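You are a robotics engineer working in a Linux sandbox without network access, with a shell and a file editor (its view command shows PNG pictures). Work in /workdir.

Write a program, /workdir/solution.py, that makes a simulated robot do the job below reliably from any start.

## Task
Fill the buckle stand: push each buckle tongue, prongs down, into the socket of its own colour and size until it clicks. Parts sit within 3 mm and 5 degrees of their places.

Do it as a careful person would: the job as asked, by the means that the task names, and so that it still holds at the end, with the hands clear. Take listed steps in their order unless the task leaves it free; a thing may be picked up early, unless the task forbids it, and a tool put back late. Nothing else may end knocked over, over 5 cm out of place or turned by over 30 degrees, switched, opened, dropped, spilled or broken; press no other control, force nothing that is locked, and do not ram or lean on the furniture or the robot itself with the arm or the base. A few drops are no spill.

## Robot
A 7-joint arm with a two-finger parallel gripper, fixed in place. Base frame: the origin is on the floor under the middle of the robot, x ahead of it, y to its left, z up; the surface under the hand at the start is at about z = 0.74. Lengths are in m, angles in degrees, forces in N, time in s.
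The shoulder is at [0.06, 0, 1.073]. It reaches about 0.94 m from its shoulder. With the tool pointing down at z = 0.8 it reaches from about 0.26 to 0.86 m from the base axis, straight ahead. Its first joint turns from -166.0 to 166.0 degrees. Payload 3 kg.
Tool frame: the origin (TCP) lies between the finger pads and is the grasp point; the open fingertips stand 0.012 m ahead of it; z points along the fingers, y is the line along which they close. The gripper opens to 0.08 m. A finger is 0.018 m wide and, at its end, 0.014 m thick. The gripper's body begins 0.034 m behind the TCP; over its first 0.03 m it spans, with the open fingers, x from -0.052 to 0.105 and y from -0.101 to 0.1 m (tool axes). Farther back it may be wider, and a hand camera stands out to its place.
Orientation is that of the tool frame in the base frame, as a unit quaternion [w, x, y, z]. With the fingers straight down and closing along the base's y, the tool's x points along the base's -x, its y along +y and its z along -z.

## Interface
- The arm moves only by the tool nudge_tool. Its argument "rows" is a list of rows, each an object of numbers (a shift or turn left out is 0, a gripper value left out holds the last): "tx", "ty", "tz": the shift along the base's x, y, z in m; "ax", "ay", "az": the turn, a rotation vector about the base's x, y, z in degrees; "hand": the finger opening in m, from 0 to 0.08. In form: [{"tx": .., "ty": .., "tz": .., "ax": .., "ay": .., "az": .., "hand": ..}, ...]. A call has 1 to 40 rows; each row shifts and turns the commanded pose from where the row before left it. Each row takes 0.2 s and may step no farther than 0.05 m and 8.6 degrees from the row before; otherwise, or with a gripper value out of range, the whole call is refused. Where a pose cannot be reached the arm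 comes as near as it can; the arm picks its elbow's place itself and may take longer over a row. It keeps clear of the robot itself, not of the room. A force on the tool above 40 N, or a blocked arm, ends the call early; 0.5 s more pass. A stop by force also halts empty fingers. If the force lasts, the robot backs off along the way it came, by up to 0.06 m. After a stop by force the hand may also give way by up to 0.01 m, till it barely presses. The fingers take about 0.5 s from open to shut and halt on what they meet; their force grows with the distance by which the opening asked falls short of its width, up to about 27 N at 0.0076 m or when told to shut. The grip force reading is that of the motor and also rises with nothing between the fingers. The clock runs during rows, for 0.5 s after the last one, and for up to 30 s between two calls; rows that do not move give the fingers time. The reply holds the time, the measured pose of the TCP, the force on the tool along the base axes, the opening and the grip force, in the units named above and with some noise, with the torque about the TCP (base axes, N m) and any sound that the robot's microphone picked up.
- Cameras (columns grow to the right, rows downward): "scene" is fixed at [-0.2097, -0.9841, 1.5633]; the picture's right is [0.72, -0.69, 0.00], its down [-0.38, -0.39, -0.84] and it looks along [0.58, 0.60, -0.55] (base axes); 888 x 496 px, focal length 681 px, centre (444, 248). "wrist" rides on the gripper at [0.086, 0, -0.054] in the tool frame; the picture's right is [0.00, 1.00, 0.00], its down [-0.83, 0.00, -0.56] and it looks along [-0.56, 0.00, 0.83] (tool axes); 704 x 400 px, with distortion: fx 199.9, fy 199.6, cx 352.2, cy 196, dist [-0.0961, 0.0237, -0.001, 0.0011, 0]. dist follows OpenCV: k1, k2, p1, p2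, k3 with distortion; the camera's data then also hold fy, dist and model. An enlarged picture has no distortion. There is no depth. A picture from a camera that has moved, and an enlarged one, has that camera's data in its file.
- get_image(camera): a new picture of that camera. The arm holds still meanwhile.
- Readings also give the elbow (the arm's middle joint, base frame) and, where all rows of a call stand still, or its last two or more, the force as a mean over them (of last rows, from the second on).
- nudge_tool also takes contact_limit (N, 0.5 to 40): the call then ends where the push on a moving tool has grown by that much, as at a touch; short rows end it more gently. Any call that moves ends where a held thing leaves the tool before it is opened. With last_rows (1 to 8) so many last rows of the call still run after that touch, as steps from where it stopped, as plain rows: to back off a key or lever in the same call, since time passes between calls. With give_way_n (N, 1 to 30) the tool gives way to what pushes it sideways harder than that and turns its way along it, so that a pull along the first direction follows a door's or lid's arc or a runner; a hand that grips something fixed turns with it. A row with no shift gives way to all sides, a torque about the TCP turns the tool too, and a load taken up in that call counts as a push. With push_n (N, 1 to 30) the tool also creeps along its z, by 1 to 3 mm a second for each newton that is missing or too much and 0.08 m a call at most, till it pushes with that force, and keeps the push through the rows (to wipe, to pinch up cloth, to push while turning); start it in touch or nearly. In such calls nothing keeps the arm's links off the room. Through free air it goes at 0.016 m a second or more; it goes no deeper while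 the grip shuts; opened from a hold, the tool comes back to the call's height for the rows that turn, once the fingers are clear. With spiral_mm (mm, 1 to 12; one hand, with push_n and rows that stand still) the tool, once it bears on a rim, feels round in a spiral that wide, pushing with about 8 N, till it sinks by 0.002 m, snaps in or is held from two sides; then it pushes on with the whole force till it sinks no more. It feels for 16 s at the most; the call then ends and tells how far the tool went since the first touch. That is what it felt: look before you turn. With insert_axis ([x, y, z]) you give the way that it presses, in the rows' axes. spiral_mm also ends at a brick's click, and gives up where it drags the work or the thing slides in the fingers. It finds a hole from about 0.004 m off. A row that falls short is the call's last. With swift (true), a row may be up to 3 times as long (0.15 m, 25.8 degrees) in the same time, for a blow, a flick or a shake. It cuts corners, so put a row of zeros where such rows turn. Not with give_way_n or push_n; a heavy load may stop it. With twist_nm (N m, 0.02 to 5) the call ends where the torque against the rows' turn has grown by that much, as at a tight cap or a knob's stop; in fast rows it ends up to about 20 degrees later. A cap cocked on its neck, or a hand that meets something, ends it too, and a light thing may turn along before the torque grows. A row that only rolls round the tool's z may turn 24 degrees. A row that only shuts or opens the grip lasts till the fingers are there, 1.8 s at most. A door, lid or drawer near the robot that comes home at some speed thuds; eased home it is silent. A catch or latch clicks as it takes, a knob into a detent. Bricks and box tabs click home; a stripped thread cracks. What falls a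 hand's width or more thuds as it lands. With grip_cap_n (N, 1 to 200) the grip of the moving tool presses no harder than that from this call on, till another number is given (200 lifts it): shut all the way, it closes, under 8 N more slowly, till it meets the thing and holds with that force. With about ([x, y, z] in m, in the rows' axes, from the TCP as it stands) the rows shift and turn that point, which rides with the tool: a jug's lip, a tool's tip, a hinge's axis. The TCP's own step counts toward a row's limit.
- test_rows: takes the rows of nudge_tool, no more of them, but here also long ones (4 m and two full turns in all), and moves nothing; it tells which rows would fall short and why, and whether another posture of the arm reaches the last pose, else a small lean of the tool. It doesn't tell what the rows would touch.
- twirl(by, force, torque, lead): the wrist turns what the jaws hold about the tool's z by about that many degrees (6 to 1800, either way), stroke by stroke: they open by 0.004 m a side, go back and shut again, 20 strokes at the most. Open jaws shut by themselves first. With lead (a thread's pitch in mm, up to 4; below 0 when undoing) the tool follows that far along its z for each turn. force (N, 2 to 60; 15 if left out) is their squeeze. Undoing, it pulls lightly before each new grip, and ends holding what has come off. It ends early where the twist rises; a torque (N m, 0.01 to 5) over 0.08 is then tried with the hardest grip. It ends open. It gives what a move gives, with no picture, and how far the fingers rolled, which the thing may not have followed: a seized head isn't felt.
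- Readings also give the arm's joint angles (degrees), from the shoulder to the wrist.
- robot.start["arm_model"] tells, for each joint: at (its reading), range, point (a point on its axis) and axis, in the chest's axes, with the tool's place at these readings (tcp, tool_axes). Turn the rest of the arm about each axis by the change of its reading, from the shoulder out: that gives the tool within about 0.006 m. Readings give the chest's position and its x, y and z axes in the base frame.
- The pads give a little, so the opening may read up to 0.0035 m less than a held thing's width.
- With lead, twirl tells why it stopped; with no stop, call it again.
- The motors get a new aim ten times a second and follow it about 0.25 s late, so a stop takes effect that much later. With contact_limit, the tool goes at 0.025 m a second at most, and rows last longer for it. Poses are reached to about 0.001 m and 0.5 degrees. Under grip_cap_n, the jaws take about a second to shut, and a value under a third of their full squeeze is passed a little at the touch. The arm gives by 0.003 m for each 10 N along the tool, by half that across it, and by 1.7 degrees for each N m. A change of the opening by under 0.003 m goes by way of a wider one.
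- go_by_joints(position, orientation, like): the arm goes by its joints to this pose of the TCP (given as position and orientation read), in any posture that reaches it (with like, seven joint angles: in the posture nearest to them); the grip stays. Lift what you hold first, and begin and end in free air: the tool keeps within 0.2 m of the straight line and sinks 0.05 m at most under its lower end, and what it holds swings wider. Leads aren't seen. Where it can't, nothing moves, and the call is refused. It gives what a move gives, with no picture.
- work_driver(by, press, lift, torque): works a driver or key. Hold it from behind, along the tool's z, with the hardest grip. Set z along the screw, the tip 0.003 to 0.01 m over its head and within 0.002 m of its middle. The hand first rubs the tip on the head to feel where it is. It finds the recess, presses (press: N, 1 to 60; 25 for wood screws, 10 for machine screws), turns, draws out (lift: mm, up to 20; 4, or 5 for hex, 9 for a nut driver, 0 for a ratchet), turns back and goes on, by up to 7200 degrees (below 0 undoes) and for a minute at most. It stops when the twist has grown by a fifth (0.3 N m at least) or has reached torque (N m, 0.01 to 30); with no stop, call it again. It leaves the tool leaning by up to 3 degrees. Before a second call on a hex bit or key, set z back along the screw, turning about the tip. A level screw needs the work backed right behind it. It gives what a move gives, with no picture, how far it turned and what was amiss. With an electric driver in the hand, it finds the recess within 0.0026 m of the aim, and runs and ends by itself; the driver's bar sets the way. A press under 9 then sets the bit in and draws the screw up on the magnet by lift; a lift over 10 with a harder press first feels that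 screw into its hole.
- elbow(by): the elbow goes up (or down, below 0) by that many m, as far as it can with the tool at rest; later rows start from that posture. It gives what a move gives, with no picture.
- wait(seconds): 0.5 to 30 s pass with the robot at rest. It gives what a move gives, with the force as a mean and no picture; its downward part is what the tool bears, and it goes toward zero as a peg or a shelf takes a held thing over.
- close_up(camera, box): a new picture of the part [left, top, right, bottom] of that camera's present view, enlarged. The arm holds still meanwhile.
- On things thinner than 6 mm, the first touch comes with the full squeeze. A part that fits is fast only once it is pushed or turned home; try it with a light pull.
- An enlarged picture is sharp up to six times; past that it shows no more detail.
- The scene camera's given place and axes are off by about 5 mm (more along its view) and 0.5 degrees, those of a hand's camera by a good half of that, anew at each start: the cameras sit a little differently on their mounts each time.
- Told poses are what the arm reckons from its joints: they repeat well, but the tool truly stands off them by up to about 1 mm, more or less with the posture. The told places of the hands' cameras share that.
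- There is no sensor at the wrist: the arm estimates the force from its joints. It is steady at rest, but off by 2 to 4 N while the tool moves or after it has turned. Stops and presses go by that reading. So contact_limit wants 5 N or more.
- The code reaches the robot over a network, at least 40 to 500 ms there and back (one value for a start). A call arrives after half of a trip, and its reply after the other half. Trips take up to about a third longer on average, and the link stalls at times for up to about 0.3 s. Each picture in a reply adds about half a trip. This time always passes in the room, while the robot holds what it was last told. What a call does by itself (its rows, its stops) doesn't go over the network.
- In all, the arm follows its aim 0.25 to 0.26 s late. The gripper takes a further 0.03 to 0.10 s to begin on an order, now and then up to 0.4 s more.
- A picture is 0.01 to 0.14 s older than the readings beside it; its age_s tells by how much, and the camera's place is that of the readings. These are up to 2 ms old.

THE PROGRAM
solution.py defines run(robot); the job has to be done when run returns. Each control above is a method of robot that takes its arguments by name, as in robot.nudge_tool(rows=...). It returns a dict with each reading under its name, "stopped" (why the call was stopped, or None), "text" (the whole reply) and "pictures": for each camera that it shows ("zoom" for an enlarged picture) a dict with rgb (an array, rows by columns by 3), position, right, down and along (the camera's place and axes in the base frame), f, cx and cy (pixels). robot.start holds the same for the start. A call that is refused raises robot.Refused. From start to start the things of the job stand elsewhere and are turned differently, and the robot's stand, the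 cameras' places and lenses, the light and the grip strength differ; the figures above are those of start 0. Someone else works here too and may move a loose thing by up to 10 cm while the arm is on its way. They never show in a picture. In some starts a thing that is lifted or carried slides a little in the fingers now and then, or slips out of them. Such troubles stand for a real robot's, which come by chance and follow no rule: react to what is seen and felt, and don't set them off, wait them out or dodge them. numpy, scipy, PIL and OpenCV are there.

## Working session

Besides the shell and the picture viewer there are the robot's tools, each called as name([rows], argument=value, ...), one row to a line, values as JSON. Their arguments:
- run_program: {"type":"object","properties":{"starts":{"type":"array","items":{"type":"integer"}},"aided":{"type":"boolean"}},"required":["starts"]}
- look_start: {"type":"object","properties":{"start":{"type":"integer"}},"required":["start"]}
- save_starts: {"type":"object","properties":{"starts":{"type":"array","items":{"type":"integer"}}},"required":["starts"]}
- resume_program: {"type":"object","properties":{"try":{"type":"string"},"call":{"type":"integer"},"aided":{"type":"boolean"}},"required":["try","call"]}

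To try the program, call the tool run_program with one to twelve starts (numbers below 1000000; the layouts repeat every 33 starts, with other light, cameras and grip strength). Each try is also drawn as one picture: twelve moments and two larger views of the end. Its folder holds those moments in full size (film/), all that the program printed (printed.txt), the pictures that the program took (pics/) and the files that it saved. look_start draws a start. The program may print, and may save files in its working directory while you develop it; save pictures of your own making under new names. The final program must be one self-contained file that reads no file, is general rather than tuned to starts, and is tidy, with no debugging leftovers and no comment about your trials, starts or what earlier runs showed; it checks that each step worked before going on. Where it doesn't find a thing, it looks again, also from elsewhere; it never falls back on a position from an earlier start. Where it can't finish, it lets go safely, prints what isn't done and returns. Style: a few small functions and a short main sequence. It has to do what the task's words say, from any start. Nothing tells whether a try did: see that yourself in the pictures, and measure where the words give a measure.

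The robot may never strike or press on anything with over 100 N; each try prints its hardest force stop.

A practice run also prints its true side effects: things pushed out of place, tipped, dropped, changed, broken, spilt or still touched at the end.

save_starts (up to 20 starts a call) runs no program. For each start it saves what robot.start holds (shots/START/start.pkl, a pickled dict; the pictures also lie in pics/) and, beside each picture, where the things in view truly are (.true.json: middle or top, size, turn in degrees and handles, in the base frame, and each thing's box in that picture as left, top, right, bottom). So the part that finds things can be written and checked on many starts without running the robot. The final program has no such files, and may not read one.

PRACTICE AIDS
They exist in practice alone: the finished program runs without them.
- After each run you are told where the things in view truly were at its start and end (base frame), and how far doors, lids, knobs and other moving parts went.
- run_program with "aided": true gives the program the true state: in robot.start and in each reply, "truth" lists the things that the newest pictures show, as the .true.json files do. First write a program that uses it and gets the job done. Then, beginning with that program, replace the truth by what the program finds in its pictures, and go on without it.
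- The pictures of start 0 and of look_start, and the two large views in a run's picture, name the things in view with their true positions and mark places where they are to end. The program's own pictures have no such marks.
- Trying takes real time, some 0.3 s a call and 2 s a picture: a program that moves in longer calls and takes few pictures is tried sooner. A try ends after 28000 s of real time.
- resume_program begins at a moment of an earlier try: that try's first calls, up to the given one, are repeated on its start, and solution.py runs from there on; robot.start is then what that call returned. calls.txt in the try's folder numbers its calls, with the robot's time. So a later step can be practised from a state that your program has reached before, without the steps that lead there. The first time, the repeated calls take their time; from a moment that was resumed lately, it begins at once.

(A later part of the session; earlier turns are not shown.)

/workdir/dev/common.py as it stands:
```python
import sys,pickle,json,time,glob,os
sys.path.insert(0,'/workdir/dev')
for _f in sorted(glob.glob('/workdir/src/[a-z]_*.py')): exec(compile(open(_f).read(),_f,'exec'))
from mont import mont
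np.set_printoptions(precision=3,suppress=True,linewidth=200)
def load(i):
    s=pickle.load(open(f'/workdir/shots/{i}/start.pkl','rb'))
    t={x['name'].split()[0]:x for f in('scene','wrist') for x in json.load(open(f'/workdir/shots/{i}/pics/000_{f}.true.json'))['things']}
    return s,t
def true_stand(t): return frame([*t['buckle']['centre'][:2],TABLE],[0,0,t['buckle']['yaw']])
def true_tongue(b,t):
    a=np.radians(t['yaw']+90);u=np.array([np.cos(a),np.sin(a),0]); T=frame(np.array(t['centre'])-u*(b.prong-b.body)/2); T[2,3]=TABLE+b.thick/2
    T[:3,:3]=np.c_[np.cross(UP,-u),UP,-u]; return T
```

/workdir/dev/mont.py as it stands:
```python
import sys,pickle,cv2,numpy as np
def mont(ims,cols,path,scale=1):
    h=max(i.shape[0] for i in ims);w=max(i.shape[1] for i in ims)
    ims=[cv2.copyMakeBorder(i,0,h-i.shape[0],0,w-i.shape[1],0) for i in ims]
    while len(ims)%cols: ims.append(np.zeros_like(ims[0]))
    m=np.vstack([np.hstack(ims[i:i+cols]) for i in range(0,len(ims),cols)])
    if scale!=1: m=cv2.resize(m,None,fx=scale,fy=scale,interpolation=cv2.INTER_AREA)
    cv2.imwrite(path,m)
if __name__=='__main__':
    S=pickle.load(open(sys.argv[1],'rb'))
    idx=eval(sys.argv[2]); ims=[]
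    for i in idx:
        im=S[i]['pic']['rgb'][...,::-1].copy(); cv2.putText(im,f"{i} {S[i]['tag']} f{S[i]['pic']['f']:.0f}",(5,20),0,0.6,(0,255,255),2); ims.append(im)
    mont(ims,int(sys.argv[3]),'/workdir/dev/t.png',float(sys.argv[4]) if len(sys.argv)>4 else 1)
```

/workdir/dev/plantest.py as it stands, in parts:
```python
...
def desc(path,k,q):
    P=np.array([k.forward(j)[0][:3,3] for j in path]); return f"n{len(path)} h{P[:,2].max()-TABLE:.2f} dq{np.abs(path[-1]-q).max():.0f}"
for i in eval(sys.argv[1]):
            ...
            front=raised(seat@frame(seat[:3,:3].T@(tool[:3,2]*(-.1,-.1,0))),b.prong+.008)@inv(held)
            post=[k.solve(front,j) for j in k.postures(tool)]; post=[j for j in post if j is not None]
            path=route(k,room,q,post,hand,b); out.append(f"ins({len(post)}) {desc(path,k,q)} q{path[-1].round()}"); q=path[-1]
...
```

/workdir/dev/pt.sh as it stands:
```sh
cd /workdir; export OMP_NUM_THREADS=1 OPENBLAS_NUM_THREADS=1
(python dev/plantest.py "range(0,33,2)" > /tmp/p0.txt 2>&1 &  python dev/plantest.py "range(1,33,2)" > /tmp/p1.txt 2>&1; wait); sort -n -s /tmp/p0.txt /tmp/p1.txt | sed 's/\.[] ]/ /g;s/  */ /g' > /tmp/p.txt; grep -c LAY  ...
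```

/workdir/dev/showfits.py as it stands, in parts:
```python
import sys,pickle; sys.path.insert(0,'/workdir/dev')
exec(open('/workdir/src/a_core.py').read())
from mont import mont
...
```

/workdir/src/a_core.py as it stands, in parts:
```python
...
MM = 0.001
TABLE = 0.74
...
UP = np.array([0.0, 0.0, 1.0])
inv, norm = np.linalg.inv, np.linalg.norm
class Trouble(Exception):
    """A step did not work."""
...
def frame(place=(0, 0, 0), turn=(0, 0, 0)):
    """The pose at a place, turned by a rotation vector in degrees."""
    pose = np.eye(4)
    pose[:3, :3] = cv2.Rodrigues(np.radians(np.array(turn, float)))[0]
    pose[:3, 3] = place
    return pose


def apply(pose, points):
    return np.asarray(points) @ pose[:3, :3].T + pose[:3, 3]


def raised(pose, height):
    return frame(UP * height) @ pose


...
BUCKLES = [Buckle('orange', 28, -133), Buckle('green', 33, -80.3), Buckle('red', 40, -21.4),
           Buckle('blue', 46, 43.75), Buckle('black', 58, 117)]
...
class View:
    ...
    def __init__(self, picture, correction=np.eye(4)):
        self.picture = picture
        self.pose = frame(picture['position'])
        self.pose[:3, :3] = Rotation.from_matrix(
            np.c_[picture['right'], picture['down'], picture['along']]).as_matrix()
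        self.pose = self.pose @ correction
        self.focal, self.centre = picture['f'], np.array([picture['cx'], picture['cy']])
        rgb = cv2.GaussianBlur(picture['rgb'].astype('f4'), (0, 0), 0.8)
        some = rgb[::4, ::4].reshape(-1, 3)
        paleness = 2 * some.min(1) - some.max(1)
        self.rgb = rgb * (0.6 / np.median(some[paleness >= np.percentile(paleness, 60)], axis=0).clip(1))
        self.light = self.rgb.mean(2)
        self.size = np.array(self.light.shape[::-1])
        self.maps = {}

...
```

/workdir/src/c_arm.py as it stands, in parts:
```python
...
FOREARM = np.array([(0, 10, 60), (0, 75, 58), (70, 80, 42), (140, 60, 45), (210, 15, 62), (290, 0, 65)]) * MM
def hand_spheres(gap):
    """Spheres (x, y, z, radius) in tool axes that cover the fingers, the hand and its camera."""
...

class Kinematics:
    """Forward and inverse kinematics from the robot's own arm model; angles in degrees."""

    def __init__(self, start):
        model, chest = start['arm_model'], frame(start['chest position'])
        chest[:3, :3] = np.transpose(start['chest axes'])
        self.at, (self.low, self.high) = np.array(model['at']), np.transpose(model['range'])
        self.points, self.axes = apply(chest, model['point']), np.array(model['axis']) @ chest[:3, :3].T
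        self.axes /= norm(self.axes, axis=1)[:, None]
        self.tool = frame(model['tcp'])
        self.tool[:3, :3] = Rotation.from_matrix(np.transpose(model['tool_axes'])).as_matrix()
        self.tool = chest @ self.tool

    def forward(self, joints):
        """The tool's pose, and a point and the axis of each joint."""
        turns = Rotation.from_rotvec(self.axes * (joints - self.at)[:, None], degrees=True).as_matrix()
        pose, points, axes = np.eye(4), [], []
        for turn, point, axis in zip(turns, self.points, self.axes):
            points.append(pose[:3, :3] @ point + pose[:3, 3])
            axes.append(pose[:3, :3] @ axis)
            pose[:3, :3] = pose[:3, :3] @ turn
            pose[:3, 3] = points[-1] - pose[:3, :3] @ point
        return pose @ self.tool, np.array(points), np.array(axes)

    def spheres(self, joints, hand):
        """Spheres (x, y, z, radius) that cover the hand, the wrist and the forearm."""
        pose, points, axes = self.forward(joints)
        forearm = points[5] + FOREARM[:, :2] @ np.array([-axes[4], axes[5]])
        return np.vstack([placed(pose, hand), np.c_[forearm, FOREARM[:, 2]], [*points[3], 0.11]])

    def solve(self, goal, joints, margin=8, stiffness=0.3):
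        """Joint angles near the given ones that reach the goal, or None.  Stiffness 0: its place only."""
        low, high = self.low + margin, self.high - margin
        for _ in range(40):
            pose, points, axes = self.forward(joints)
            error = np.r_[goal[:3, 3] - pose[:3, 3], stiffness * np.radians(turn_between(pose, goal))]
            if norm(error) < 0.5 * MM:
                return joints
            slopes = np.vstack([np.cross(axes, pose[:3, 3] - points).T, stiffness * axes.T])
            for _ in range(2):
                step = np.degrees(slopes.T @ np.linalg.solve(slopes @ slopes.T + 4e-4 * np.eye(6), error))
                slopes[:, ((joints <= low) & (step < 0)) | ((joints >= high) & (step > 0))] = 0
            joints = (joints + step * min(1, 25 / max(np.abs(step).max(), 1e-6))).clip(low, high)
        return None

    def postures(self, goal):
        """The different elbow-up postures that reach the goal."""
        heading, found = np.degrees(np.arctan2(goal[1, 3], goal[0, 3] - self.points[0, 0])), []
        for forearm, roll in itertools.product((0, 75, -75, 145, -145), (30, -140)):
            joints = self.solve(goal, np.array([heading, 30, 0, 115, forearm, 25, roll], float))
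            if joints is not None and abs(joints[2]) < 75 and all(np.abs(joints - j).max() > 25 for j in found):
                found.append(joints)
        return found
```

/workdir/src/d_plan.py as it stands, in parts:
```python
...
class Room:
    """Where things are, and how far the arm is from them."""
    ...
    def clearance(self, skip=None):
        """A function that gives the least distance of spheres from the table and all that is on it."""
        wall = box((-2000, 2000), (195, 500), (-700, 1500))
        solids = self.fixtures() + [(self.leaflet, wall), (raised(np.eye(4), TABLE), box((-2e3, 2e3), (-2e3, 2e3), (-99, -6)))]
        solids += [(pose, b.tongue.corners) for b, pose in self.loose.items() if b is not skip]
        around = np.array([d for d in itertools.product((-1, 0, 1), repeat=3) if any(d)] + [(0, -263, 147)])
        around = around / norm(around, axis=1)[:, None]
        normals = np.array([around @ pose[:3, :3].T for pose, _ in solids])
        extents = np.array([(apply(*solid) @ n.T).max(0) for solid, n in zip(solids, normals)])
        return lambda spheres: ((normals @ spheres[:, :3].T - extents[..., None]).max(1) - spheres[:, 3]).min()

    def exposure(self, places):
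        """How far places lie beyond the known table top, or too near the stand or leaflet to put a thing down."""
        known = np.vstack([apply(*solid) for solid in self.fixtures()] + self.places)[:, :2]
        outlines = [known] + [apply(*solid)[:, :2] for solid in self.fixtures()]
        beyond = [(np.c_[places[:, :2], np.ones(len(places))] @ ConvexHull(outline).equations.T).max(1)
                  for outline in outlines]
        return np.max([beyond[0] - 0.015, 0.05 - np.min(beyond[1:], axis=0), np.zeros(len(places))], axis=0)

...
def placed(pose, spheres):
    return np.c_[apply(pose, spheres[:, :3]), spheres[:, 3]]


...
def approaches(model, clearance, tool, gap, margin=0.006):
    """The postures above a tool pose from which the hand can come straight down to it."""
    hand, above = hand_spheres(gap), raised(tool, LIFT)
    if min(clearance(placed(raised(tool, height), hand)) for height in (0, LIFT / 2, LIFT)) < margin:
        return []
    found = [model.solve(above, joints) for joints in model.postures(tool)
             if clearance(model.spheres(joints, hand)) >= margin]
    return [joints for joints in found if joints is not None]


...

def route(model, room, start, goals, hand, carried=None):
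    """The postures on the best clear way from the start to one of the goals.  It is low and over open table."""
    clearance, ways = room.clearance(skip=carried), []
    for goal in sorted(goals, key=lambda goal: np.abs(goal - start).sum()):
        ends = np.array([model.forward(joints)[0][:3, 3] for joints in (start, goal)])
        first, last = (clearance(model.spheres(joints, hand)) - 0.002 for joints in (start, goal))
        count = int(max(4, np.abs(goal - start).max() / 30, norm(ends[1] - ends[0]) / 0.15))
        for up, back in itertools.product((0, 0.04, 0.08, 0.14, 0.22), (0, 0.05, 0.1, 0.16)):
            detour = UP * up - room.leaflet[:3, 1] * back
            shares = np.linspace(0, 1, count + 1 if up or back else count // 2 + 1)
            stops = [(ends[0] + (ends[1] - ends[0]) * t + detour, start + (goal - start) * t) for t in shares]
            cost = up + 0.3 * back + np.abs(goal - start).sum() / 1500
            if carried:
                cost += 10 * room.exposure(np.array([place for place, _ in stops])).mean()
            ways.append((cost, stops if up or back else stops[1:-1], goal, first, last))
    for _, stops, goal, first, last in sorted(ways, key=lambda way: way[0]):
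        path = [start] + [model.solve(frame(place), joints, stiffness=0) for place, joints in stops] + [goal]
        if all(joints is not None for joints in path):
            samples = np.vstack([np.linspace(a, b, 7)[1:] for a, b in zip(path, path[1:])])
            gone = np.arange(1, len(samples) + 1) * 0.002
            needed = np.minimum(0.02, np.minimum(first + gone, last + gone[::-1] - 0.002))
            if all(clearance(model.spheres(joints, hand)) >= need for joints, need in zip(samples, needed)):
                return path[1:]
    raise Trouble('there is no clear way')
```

```bash
cd /workdir; python - <<'EOF'
s=open('/workdir/src/c_arm.py').read()
i=s.index('class Kinematics')
s=s[:i]+'''class Kinematics:
    """Forward and inverse kinematics from the robot's own arm model, for rows of joint angles in degrees."""

    def __init__(self, start):
        model, chest = start['arm_model'], pose_from(start['chest position'], start['chest axes'])
        self.at, (self.low, self.high) = np.array(model['at']), np.transpose(model['range']) + [[6], [-6]]
        self.low[2:4], self.high[2], self.high[5] = (-70, 36), 70, 130  # elbow up and bent, hand off the forearm
        self.points, self.axes = apply(chest, model['point']), np.array(model['axis']) @ chest[:3, :3].T
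        self.axes /= norm(self.axes, axis=1)[:, None]
        self.tool = chest @ pose_from(model['tcp'], model['tool_axes'])

    def forward(self, joints):
        """The tool's poses, and a point and the axis of each joint."""
        vectors = (self.axes * (joints - self.at)[..., None]).reshape(-1, 3)
        links = np.tile(np.eye(4), (len(joints), 7, 1, 1))
        links[..., :3, :3] = Rotation.from_rotvec(vectors, degrees=True).as_matrix().reshape(-1, 7, 3, 3)
        links[..., :3, 3:] = (np.eye(3) - links[..., :3, :3]) @ self.points[..., None]
        for index in range(1, 7):
            links[:, index] = links[:, index - 1] @ links[:, index]
        points, axes = ((links[..., :3, :3] @ v[..., None])[..., 0] for v in (self.points, self.axes))
        return links[:, 6] @ self.tool, points + links[..., :3, 3], axes

    def spheres(self, joints, hand):
        """For each posture, spheres (x, y, z, radius) that cover the hand and the forearm."""
        return np.array([np.vstack([placed(pose, hand), [*points[3], 0.11],
                                    np.c_[points[5] + FOREARM[:, :2] @ [-axes[4], axes[5]], FOREARM[:, 2]]])
                         for pose, points, axes in zip(*self.forward(joints))])

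    def strain(self, joints):
        """For each joint, a measure that grows toward its limits."""
        return np.exp((joints - self.high) / 15) + np.exp((self.low - joints) / 15)

    def solve(self, goals, joints, stiffness=0.3, easing=0):
        """Postures near the given ones for these poses, and which are reached.  Stiffness 0: their places only."""
        for count in range(easing + 15):
            poses, points, axes = self.forward(joints)
            turns = Rotation.from_matrix(goals[..., :3, :3] @ poses[:, :3, :3].mT).as_rotvec()
            error = np.c_[goals[..., :3, 3] - poses[:, :3, 3], stiffness * turns][..., None]
            slopes = np.dstack([np.cross(axes, poses[:, None, :3, 3] - points), stiffness * axes]).mT
            ease = (self.strain(joints - 1) - self.strain(joints + 1))[..., None] * 2 * (count < easing)
            for _ in range(2):
                damped = slopes @ slopes.mT + 3e-4 * np.eye(6)
                step = np.degrees(ease + slopes.mT @ np.linalg.solve(damped, error - slopes @ ease))[..., 0]
                slopes = slopes * ~(((joints <= self.low) & (step < 0)) | ((joints >= self.high) & (step > 0)))[:, None]
            step *= 20 / np.abs(step).max(1, keepdims=True).clip(20)
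            joints = (joints + step).clip(self.low, self.high)
        return joints, norm(error[..., 0], axis=1) < MM

    def postures(self, *goals):
        """The different postures at the last of these poses from which the arm can pass through them all."""
        heading = np.degrees(np.arctan2(*(goals[0][:3, 3] - self.points[0])[1::-1]))
        joints = np.array([(heading, 45, 0, 95, forearm, 20, roll) for forearm in (0, 70, -70, 135, -135)
                           for roll in (70, 0, -90, -170)])
        joints, good = self.solve(goals[0], joints, easing=35)
        for goal in goals[1:]:
            before = joints
            joints, reached = self.solve(goal, joints)
            good &= reached & (np.abs(joints - before).max(1) < 35)
        found = []
        for posture in sorted(joints[good], key=lambda posture: self.strain(posture).sum()):
            if all(np.abs(posture - other).max() > 25 for other in found):
                found.append(posture)
        return found


'''
open('/workdir/src/c_arm.py','w').write(s)
s=open('/workdir/src/a_core.py').read()
s=s.replace('''def apply(''','''def pose_from(place, axes):
    pose = frame(place)
    pose[:3, :3] = Rotation.from_matrix(np.transpose(axes)).as_matrix()
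    return pose


def apply(''',1)
s=s.replace('''        self.picture = picture
        self.pose = frame(picture['position'])
        self.pose[:3, :3] = Rotation.from_matrix(
            np.c_[picture['right'], picture['down'], picture['along']]).as_matrix()
        self.pose = self.pose @ correction
''','''        self.picture = picture
        self.pose = pose_from(picture['position'], [picture[axis] for axis in ('right', 'down', 'along')]) @ correction
''')
open('/workdir/src/a_core.py','w').write(s)
s=open('/workdir/src/d_plan.py').read()
s=s.replace('''    found = [model.solve(above, joints) for joints in model.postures(tool)
             if clearance(model.spheres(joints, hand)) >= margin]
    return [joints for joints in found if joints is not None]
''','''    return [joints for joints in model.postures(tool, above)
            if clearance(model.spheres(model.solve(tool, joints[None])[0], hand)) >= margin]
''')
s=s.replace('''        return lambda spheres: ((normals @ spheres[:, :3].T - extents[..., None]).max(1) - spheres[:, 3]).min()
''','''        return lambda spheres: ((np.tensordot(spheres[..., :3], normals, (-1, -1)) - extents).max(-1).min(-1)
                                - spheres[..., 3]).min(-1)
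''')
i=s.index('def route')
s=s[:i]+'''def route(model, room, start, goals, hand, carried=None):
    """The postures on the best clear way from the start to one of the goals.  It is low and over open table."""
    clearance, ways = room.clearance(skip=carried), []
    for goal, up, back in itertools.product(goals, (0, 0.04, 0.08, 0.14, 0.22), (0, 0.05, 0.1, 0.16)):
        ends = model.forward(np.array([start, goal]))[0]
        count = 2 + int(max(np.abs(goal - start).max() / 40, norm((ends[1] - ends[0])[:3, 3]) / 0.15))
        stops = frame(UP * up - room.leaflet[:3, 1] * back) @ np.linspace(*ends, count)
        cost = up + 0.3 * back + np.abs(goal - start).sum() / 1500 + 0.3 * model.strain(goal).sum()
        ways.append((cost + (10 * room.exposure(stops[:, :3, 3]).mean() if carried else 0), goal, stops))
    for _, goal, stops in sorted(ways, key=lambda way: way[0]):
        stops[:, :3, :3] = np.eye(3)
        middle, reached = model.solve(stops, np.linspace(start, goal, len(stops)), stiffness=0)
        path = np.vstack([start, middle, goal])
        path = path[np.r_[True, np.abs(np.diff(path[:-1], axis=0)).max(1) > 0.5, True]]
        gaps = clearance(model.spheres(np.vstack([np.linspace(a, b, 7) for a, b in zip(path, path[1:])]), hand))
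        gone = np.arange(-1, len(gaps) - 1) * 0.001
        if reached.all() and (gaps >= np.minimum(0.02, np.minimum(gaps[0] + gone, gaps[-1] + gone[::-1]))).all():
            return path[1:]
    raise Trouble('there is no clear way')


'''
open('/workdir/src/d_plan.py','w').write(s)
s=open('/workdir/dev/plantest.py').read()
s=s.replace("np.array([k.forward(j)[0][:3,3] for j in path])","k.forward(path)[0][:,:3,3]")
s=s.replace("post=[k.solve(front,j) for j in k.postures(tool)]; post=[j for j in post if j is not None]","post=k.postures(tool,raised(tool,.05),front)")
open('/workdir/dev/plantest.py','w').write(s)
EOF
time bash dev/pt.sh; head -40 /tmp/p.txt
```

```text
20
12
2 red 0.5s FAIL no pick
4 green 0.1s pickW 45 n6 h0.11 dq182 q[ 38 11 -6 156 -134 34 -12 | FAIL there is no clear way
4 red 0.1s pickW 45 n8 h0.07 dq231 q[-42 36 -0 113 97 30 47 | FAIL there is no clear way
12 blue 0.0s FAIL no pick
17 red 0.4s FAIL no pick
18 red 0.2s FAIL no pick
21 red 0.3s FAIL no pick
28 red 0.3s pickW 45 n8 h0.20 dq211 q[ 5 51 4 82 9 91 14 | LAY 0.01 n2 h0.07 dq34 | pickW 45 n5 h0.07 dq135 q[ 13 25 -4 131 119 30 31 | FAIL there is no clear way
28 blue 0.1s pickW 45 n8 h0.07 dq209 q[ 79 26 3 131 -91 41 -35 | FAIL there is no clear way
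28 black 0.3s pickW 45 n5 h0.07 dq91 q[ 52 19 0 139 -0 66 0 | LAY 0.37 n5 h0.15 dq48 | pickW 45 n5 h0.07 dq135 q[ 13 25 -4 132 118 31 31 | FAIL there is no clear way
30 red 0.1s FAIL no pick
32 red 0.3s FAIL no pick
0 orange 0.1s pickW 45 n6 h0.28 dq78 q[-52 38 -2 108 74 46 48 | ins(2) n6 h0.12 dq194 q[ 2 16 -21 138 136 23 -146 
0 green 0.2s pickW 45 n9 h0.12 dq279 q[ -15 23 20 137 -143 29 -27 | ins(2) n8 h0.12 dq269 q[ -11 17 -14 135 125 24 -142 
0 red 0.2s pickW 45 n8 h0.12 dq216 q[-40 54 -6 84 100 12 74 | ins(5) n8 h0.13 dq210 q[ -21 19 -10 131 114 25 -136 
0 blue 0.2s pickW 45 n7 h0.13 dq182 q[ 2 35 -3 114 103 30 46 | ins(5) n7 h0.14 dq176 q[ -38 22 1 125 101 25 -130 
0 black 0.2s pickW 45 n5 h0.12 dq155 q[-32 22 -9 137 134 29 25 | ins(4) n5 h0.15 dq146 q[ -42 26 -2 117 89 29 -121 
1 orange 0.8s pickL 45 n6 h0.25 dq166 q[ 15 71 -11 56 -44 18 -110 | LAY 0.27 n4 h0.15 dq73 | pickW 45 n6 h0.07 dq197 q[ 6 33 -1 117 80 42 44 | ins(4) n6 h0.12 dq169 q[ 31 32 -9 111 116 17 -125 
1 green 0.2s pickW 45 n6 h0.11 dq164 q[ 85 31 -37 132 150 28 39 | ins(5) n6 h0.12 dq164 q[ 46 31 -20 114 123 18 -125 
1 red 0.1s pickW 45 n6 h0.11 dq186 q[ 6 47 -2 93 79 37 61 | ins(4) n7 h0.13 dq186 q[ 57 30 -25 116 130 15 -125 
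1 blue 0.2s pickW 45 n9 h0.13 dq261 q[ 33 40 18 107 -132 19 -49 | ins(2) n9 h0.14 dq267 q[ 71 31 -32 117 136 13 -124 
1 black 0.1s pickW 45 n5 h0.12 dq159 q[ 17 27 1 128 101 33 35 | ins(2) n5 h0.15 dq152 q[ 86 33 -39 116 138 9 -117 
2 orange 0.1s pickW 45 n4 h0.21 dq119 q[-96 36 -9 114 86 44 46 | ins(2) n6 h0.12 dq192 q[ 3 18 -54 144 155 23 -146 
2 green 0.2s pickW 38 n6 h0.11 dq195 q[ 34 29 -65 157 152 32 49 | ins(1) n7 h0.12 dq209 q[ -28 10 -34 148 155 31 -161 
2 red 0.5s FAIL no pick
2 blue 0.4s pickW 45 n6 h0.16 dq151 q[-11 48 -29 96 4 83 -26 | LAY 0.03 n2 h0.07 dq18 | pickW 45 n6 h0.07 dq169 q[-111 46 61 143 -152 38 -61 | ins(3) n9 h0.14 dq275 q[ -71 13 -4 137 124 22 -143 
2 black 0.1s pickW 45 n5 h0.12 dq156 q[-55 11 -18 156 154 34 12 | ins(5) n5 h0.15 dq145 q[ -73 15 -10 133 108 26 -132 
3 orange 0.2s pickW 45 n4 h0.21 dq85 q[-52 32 -3 119 72 49 40 | ins(6) n6 h0.12 dq169 q[ -14 27 -8 120 106 26 -130 
3 green 0.2s pickW 45 n6 h0.11 dq186 q[ 74 42 -61 145 152 39 57 | ins(6) n6 h0.12 dq190 q[ -8 23 -10 125 114 24 -133 
3 red 0.2s pickW 45 n4 h0.10 dq114 q[ -11 61 -32 92 -0 -7 -139 | ins(4) n6 h0.13 dq123 q[ 2 20 -13 129 123 22 -137 
3 blue 0.4s pickL 45 n7 h0.21 dq173 q[ 25 46 -3 93 -50 61 -48 | LAY 0.06 n2 h0.07 dq9 | pickW 45 n4 h0.07 dq100 q[ -18 33 30 125 -142 27 -42 | ins(2) n9 h0.18 dq275 q[ 17 17 -21 132 133 19 -140 
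3 black 0.1s pickW 45 n6 h0.12 dq170 q[-36 24 6 132 111 30 30 | ins(2) n7 h0.15 dq170 q[ 42 16 -36 134 143 16 -140 
4 orange 0.1s pickW 45 n4 h0.23 dq71 q[-66 31 0 121 61 54 36 | ins(1) n8 h0.12 dq231 q[ -2 7 4 148 -156 21 -195 
4 green 0.1s pickW 45 n6 h0.11 dq182 q[ 38 11 -6 156 -134 34 -12 | FAIL there is no clear way
4 red 0.1s pickW 45 n8 h0.07 dq231 q[-42 36 -0 113 97 30 47 | FAIL there is no clear way
4 blue 0.2s pickW 45 n7 h0.11 dq198 q[ 28 28 -2 126 -101 32 -37 | ins(1) n9 h0.14 dq255 q[ 23 5 -40 149 154 19 -159 
4 black 0.1s pickW 45 n6 h0.12 dq168 q[ -4 7 -9 162 151 36 9 | ins(1) n5 h0.15 dq159 q[ -17 4 -10 146 136 19 -150 
5 orange 0.2s pickW 45 n7 h0.26 dq76 q[ 5 61 3 67 48 66 60 | ins(3) n7 h0.16 dq165 q[ 108 44 -49 116 144 11 -106 
5 green 0.1s pickW 45 n7 h0.11 dq204 q[ 95 41 -30 113 -60 28 -54 | ins(3) n7 h0.12 dq204 q[ 100 39 -46 119 145 13 -114 
5 red 0.1s pickW 45 n5 h0.11 dq154 q[ 34 34 -13 116 133 21 40 | ins(2) n6 h0.13 dq162 q[ 88 33 -41 120 142 14 -122 
5 blue 0.2s pickW 45 n7 h0.13 dq172 q[ 77 68 -26 67 -30 17 -105 | ins(2) n7 h0.28 dq166 q[ 72 28 -32 120 137 15 -127 
5 black 0.1s pickW 45 n8 h0.13 dq280 q[ 2 28 29 133 -143 29 -35 | ins(3) n8 h0.15 dq268 q[ 56 26 -23 119 125 16 -125 
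6 orange 0.1s pickW 45 n4 h0.25 dq72 q[ 0 51 -3 87 68 49 60 | ins(2) n8 h0.12 dq201 q[ 46 20 -15 131 128 23 -141 
6 green 0.1s pickW 38 n6 h0.11 dq180 q[ 94 24 -43 144 150 24 39 | ins(2) n6 h0.12 dq187 q[ 30 20 -7 130 127 31 -148 
6 red 0.1s pickW 45 n9 h0.12 dq246 q[ 2 74 -4 49 60 33 98 | ins(5) n8 h0.13 dq228 q[ 28 24 -9 123 107 26 -130 
6 blue 0.3s pickW 45 n5 h0.27 dq114 q[ 51 69 -6 48 -6 107 -16 | LAY 0.06 n2 h0.07 dq34 | pickW 45 n6 h0.07 dq135 q[ 47 27 -5 128 121 28 33 | ins(5) n6 h0.14 dq156 q[ 15 27 -1 117 94 26 -123 
6 black 0.1s pickW 45 n5 h0.12 dq155 q[ 22 28 -15 127 138 26 32 | ins(4) n5 h0.15 dq147 q[ 11 32 -4 107 83 31 -115 
7 orange 0.1s pickW 45 n5 h0.23 dq129 q[ 38 31 -8 121 129 24 36 | ins(3) n5 h0.12 dq147 q[ 130 41 -55 126 150 15 -111 
7 green 0.1s pickW 45 n8 h0.11 dq264 q[ 99 27 -18 130 -114 24 -27 | ins(2) n8 h0.12 dq263 q[ 121 35 -52 128 149 17 -121 
7 red 0.4s pickL 0 n6 h0.16 dq150 q[ 33 71 0 45 -0 65 -93 | LAY 0.23 n4 h0.06 dq78 | pickW 45 n5 h0.07 dq150 q[ 68 30 -31 130 148 27 37 | ins(2) n6 h0.13 dq167 q[ 106 28 -46 129 146 17 -130 
7 blue 0.1s pickW 45 n8 h0.13 dq205 q[104 56 -18 83 126 1 75 | ins(2) n8 h0.14 dq209 q[ 88 23 -35 128 140 18 -134 
7 black 0.1s pickW 45 n8 h0.13 dq253 q[ 73 19 -7 143 -113 33 -24 | ins(3) n8 h0.15 dq241 q[ 62 20 -17 126 128 16 -134 
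real	0m16.738s
user	0m31.061s
sys	0m0.320s
```

```bash
cd /workdir; cat > dev/t3.py <<'EOF'
exec(open('/workdir/dev/common.py').read())
res=pickle.load(open('dev/leaflets.pkl','rb'))
for i,c in [(2,'red'),(12,'blue'),(17,'red'),(18,'red'),(21,'red'),(30,'red'),(32,'red')]:
    s,t=load(i); k=Kinematics(s); room=Room(true_stand(t),res[i]); b=[b for b in BUCKLES if b.colour==c][0]; L=true_tongue(b,t[c]); print(i,norm(L[:2,3]-[.06,0]).round(3),'prong dir rel. radial',np.degrees(np.arctan2(np.cross(L[:3,3]-[.06,0,0],-L[:3,2])[2],(L[:2,3]-[.06,0])@-L[:2,2])).round())
    cl=room.clearance(b); h=hand_spheres(.06)
    rad=np.degrees(np.arctan2(L[1,3],L[0,3]-.06))
    print('      '+' '.join('%4d'%y for y in range(-90,91,10)))
    for lean,cam in [(55,1),(45,1),(35,1),(25,1),(15,1),(0,1),(0,-1),(15,-1),(25,-1)]:
        row=[]
        for yaw in range(-90,91,10):
            tool=frame(turn=UP*(rad+yaw))@frame(turn=(180,0,0))@frame(turn=(0,lean,0))@frame(turn=UP*(0 if cam>0 else 180))
            tool[:3,3]=apply(L,UP*b.body/2)-0.008*tool[:3,2]; tool[2,3]=TABLE+.016
            d=min(cl(placed(raised(tool,z),h)) for z in (0,.05)); ps=k.postures(tool,raised(tool,.05))
            if ps: d=min(d,max(cl(k.spheres(np.array(ps),h))))
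            row.append('%4d'%(d*1000) if ps else '   .')
        print('%3d %2d'%(lean,cam),*row)
EOF
python dev/t3.py
```

```text
2 0.827 prong dir rel. radial -8.0
       -90  -80  -70  -60  -50  -40  -30  -20  -10    0   10   20   30   40   50   60   70   80   90
 55  1    .    .  -39  -25  -41  -37  -33  -31  -19  -10    4    6    6    6    6    6    6    .    .
 45  1    .    .  -20  -11  -27  -31  -24  -19  -19  -11    3   11   11   11   11   11   11    .    .
 35  1    .    .   -3    4  -10  -23  -13  -19  -13  -13    0   11   11   11   11   11   11    .    .
 25  1    .    .    9   11    8   -5  -13  -10  -10  -12   -3   10   11   11   11   11   11    .    .
 15  1    .    .    .   11   11   11    3   -6   -7   -6   -8    4   11    .   11   11    .    .    .
  0  1    .    .    .    .    .    .    .    .    .    .    .    .    .    .    .    .    .    .    .
  0 -1    .    .    .    .    .    .    .    .    .    .    .    .    .    .    .    .    .    .    .
 15 -1    .    .    .   -4   11   11    3   -6   -7   -6   -8    4   11   11   11   11    .    .    .
 25 -1    .    .  -32  -15    1   -5  -13  -10  -10  -12   -3   10   11   11   11   11   11    .    .
12 0.792 prong dir rel. radial -16.0
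       -90  -80  -70  -60  -50  -40  -30  -20  -10    0   10   20   30   40   50   60   70   80   90
 55  1    .    6    6    6    6    6    1   -6  -19  -34  -47  -51  -57  -66  -70  -82  -72  -67    .
 45  1    .   11   11   11   11   11    0   -9  -21  -36  -47  -47  -58  -58  -68  -68  -58  -57    .
 35  1   11   11   11   11   11    7   -2  -11  -25  -40  -44  -47  -53  -52  -61  -52  -41  -49  -56
 25  1   -3    0    4    9   11    3   -6  -17  -30  -40  -40  -47  -43  -51  -44  -34  -33  -35  -42
 15  1  -20  -16  -10   -2    6   -2  -13  -25  -37  -38  -42  -40  -41  -34  -25  -14  -15  -23  -30
  0  1  -41  -36  -28  -18   -6  -14  -26  -36  -40  -39  -34  -27  -18   -8    3   11   11   11   11
  0 -1   11   11    7    0   -6  -14  -26  -36  -40  -39  -34  -27  -18   -8   -3  -16  -30  -44  -41
 15 -1   11   11   11   11    6   -2  -13  -25  -37  -38  -42  -40  -41  -34  -25  -25  -42  -58  -56
 25 -1   11   11   11   11   11    3   -6  -17  -30  -40  -40  -47  -43  -51  -44  -34  -50  -54  -61
17 0.819 prong dir rel. radial -5.0
       -90  -80  -70  -60  -50  -40  -30  -20  -10    0   10   20   30   40   50   60   70   80   90
 55  1    .    .  -43  -53  -34  -16  -30  -31  -31  -14   -9    0    3    6    6    6    6    .    .
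 45  1    .    .  -38  -38  -33  -17  -21  -40  -25  -20   -8    1    8   11   11   11   11    .    .
 35  1    .    .  -19  -18  -16  -10  -11  -27  -27  -18  -10   -3   11   11   11   11   11    .    .
 25  1    .    .    3    3    5    7    2   -9  -14  -13  -11   -4    5   11   11   11   11    .    .
 15  1    .    .   11   11   11   11   11   11    1   -6   -7   -5    0   11   11   11   11    .    .
  0  1    .    .    .    .    .    .    .    .    .    .    .    .    .    .    .    .    .    .    .
  0 -1    .    .    .    .    .    .    .    .    .    .    .    .    .    .    .    .    .    .    .
 15 -1    .    .  -16  -23  -10    7   11   11    1   -6   -7   -5    0   11   11   11   11    .    .
 25 -1    .    .  -16  -27   -9   -9    2   -9  -14  -13  -11   -4    5   11   11   11   11    .    .
18 0.873 prong dir rel. radial 15.0
       -90  -80  -70  -60  -50  -40  -30  -20  -10    0   10   20   30   40   50   60   70   80   90
 55  1    .    .    .    .  -33  -43  -50  -48  -32  -23  -38  -33  -27  -24  -14    .    .    .    .
 45  1    .    .    .    .  -27  -28  -44  -48  -38  -21  -32  -32  -36  -23    .    .    .    .    .
 35  1    .    .    .    .    .  -21  -30  -27  -22  -14  -18  -27  -28  -26    .    .    .    .    .
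 25  1    .    .    .    .    .    .    .  -14  -12    0    0  -12    .    .    .    .    .    .    .
 15  1    .    .    .    .    .    .    .    .    .    .    .    .    .    .    .    .    .    .    .
  0  1    .    .    .    .    .    .    .    .    .    .    .    .    .    .    .    .    .    .    .
  0 -1    .    .    .    .    .    .    .    .    .    .    .    .    .    .    .    .    .    .    .
 15 -1    .    .    .    .    .    .    .    .    .    .    .    .    .    .    .    .    .    .    .
 25 -1    .    .    .    .    .    .    .  -21  -12   -9    0  -12    .    .    .    .    .    .    .
21 0.824 prong dir rel. radial 27.0
       -90  -80  -70  -60  -50  -40  -30  -20  -10    0   10   20   30   40   50   60   70   80   90
 55  1    .    .  -39  -38  -28  -45  -52  -46  -30  -27  -35  -36  -27  -28  -15   -3    0    .    .
 45  1    .    .  -40  -33  -25  -30  -46  -48  -41  -30  -35  -32  -35  -34  -22  -10    4    .    .
 35  1    .    .  -30  -21  -13  -22  -32  -33  -32  -25  -20  -27  -30  -33  -30  -18   -2    .    .
 25  1    .    .  -20  -13   -4  -11  -17  -18  -14   -8   -2  -13  -19  -31  -33  -23  -12    .    .
 15  1    .    .    .    1    5    2   -3    2    2    5    9    5   -5  -16  -30  -29    .    .    .
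  0  1    .    .    .    .    .    .    .    .    .    .    .    .    .    .    .    .    .    .    .
  0 -1    .    .    .    .    .    .    .    .    .    .    .    .    .    .    .    .    .    .    .
 15 -1    .    .    .    1    5   -6  -24  -22   -7    4    9    5   -5  -16  -30  -29    .    .    .
 25 -1    .    .  -20  -13   -9  -11  -27  -21  -14   -9   -3  -13  -19  -31  -33  -23  -12    .    .
30 0.867 prong dir rel. radial 1.0
       -90  -80  -70  -60  -50  -40  -30  -20  -10    0   10   20   30   40   50   60   70   80   90
 55  1    .    .    .    .  -68  -67  -54  -52  -42  -26  -11   -7   -2    3    6    .    .    .    .
 45  1    .    .    .    .  -62  -60  -51  -51  -43  -28  -13   -7   -4    2    8    .    .    .    .
 35  1    .    .    .    .    .  -48  -52  -49  -45  -31  -16   -6   -4    0    .    .    .    .    .
 25  1    .    .    .    .    .    .  -46  -42  -44  -35  -21   -7    .    .    .    .    .    .    .
 15  1    .    .    .    .    .    .    .    .    .    .    .    .    .    .    .    .    .    .    .
  0  1    .    .    .    .    .    .    .    .    .    .    .    .    .    .    .    .    .    .    .
  0 -1    .    .    .    .    .    .    .    .    .    .    .    .    .    .    .    .    .    .    .
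 15 -1    .    .    .    .    .    .    .    .    .    .    .    .    .    .    .    .    .    .    .
 25 -1    .    .    .    .    .    .  -46  -42  -44  -35  -21   -7   -4    .    .    .    .    .    .
32 0.872 prong dir rel. radial -15.0
       -90  -80  -70  -60  -50  -40  -30  -20  -10    0   10   20   30   40   50   60   70   80   90
 55  1    .    .    .    .  -37  -31  -39  -45  -40  -17  -11  -16   -1    6    6    .    .    .    .
 45  1    .    .    .    .  -32  -29  -24  -21  -14   -2    1   -8    0   11   11    .    .    .    .
 35  1    .    .    .    .    .  -21  -23  -13   -2   10   11    5    1   11    .    .    .    .    .
 25  1    .    .    .    .    .    .    .  -15   -4    7   11   11    .    .    .    .    .    .    .
 15  1    .    .    .    .    .    .    .    .    .    .    .    .    .    .    .    .    .    .    .
  0  1    .    .    .    .    .    .    .    .    .    .    .    .    .    .    .    .    .    .    .
  0 -1    .    .    .    .    .    .    .    .    .    .    .    .    .    .    .    .    .    .    .
 15 -1    .    .    .    .    .    .    .    .    .    .    .    .    .    .    .    .    .    .    .
 25 -1    .    .    .    .    .    .    .  -15   -4    7   11   11    .    .    .    .    .    .    .
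```

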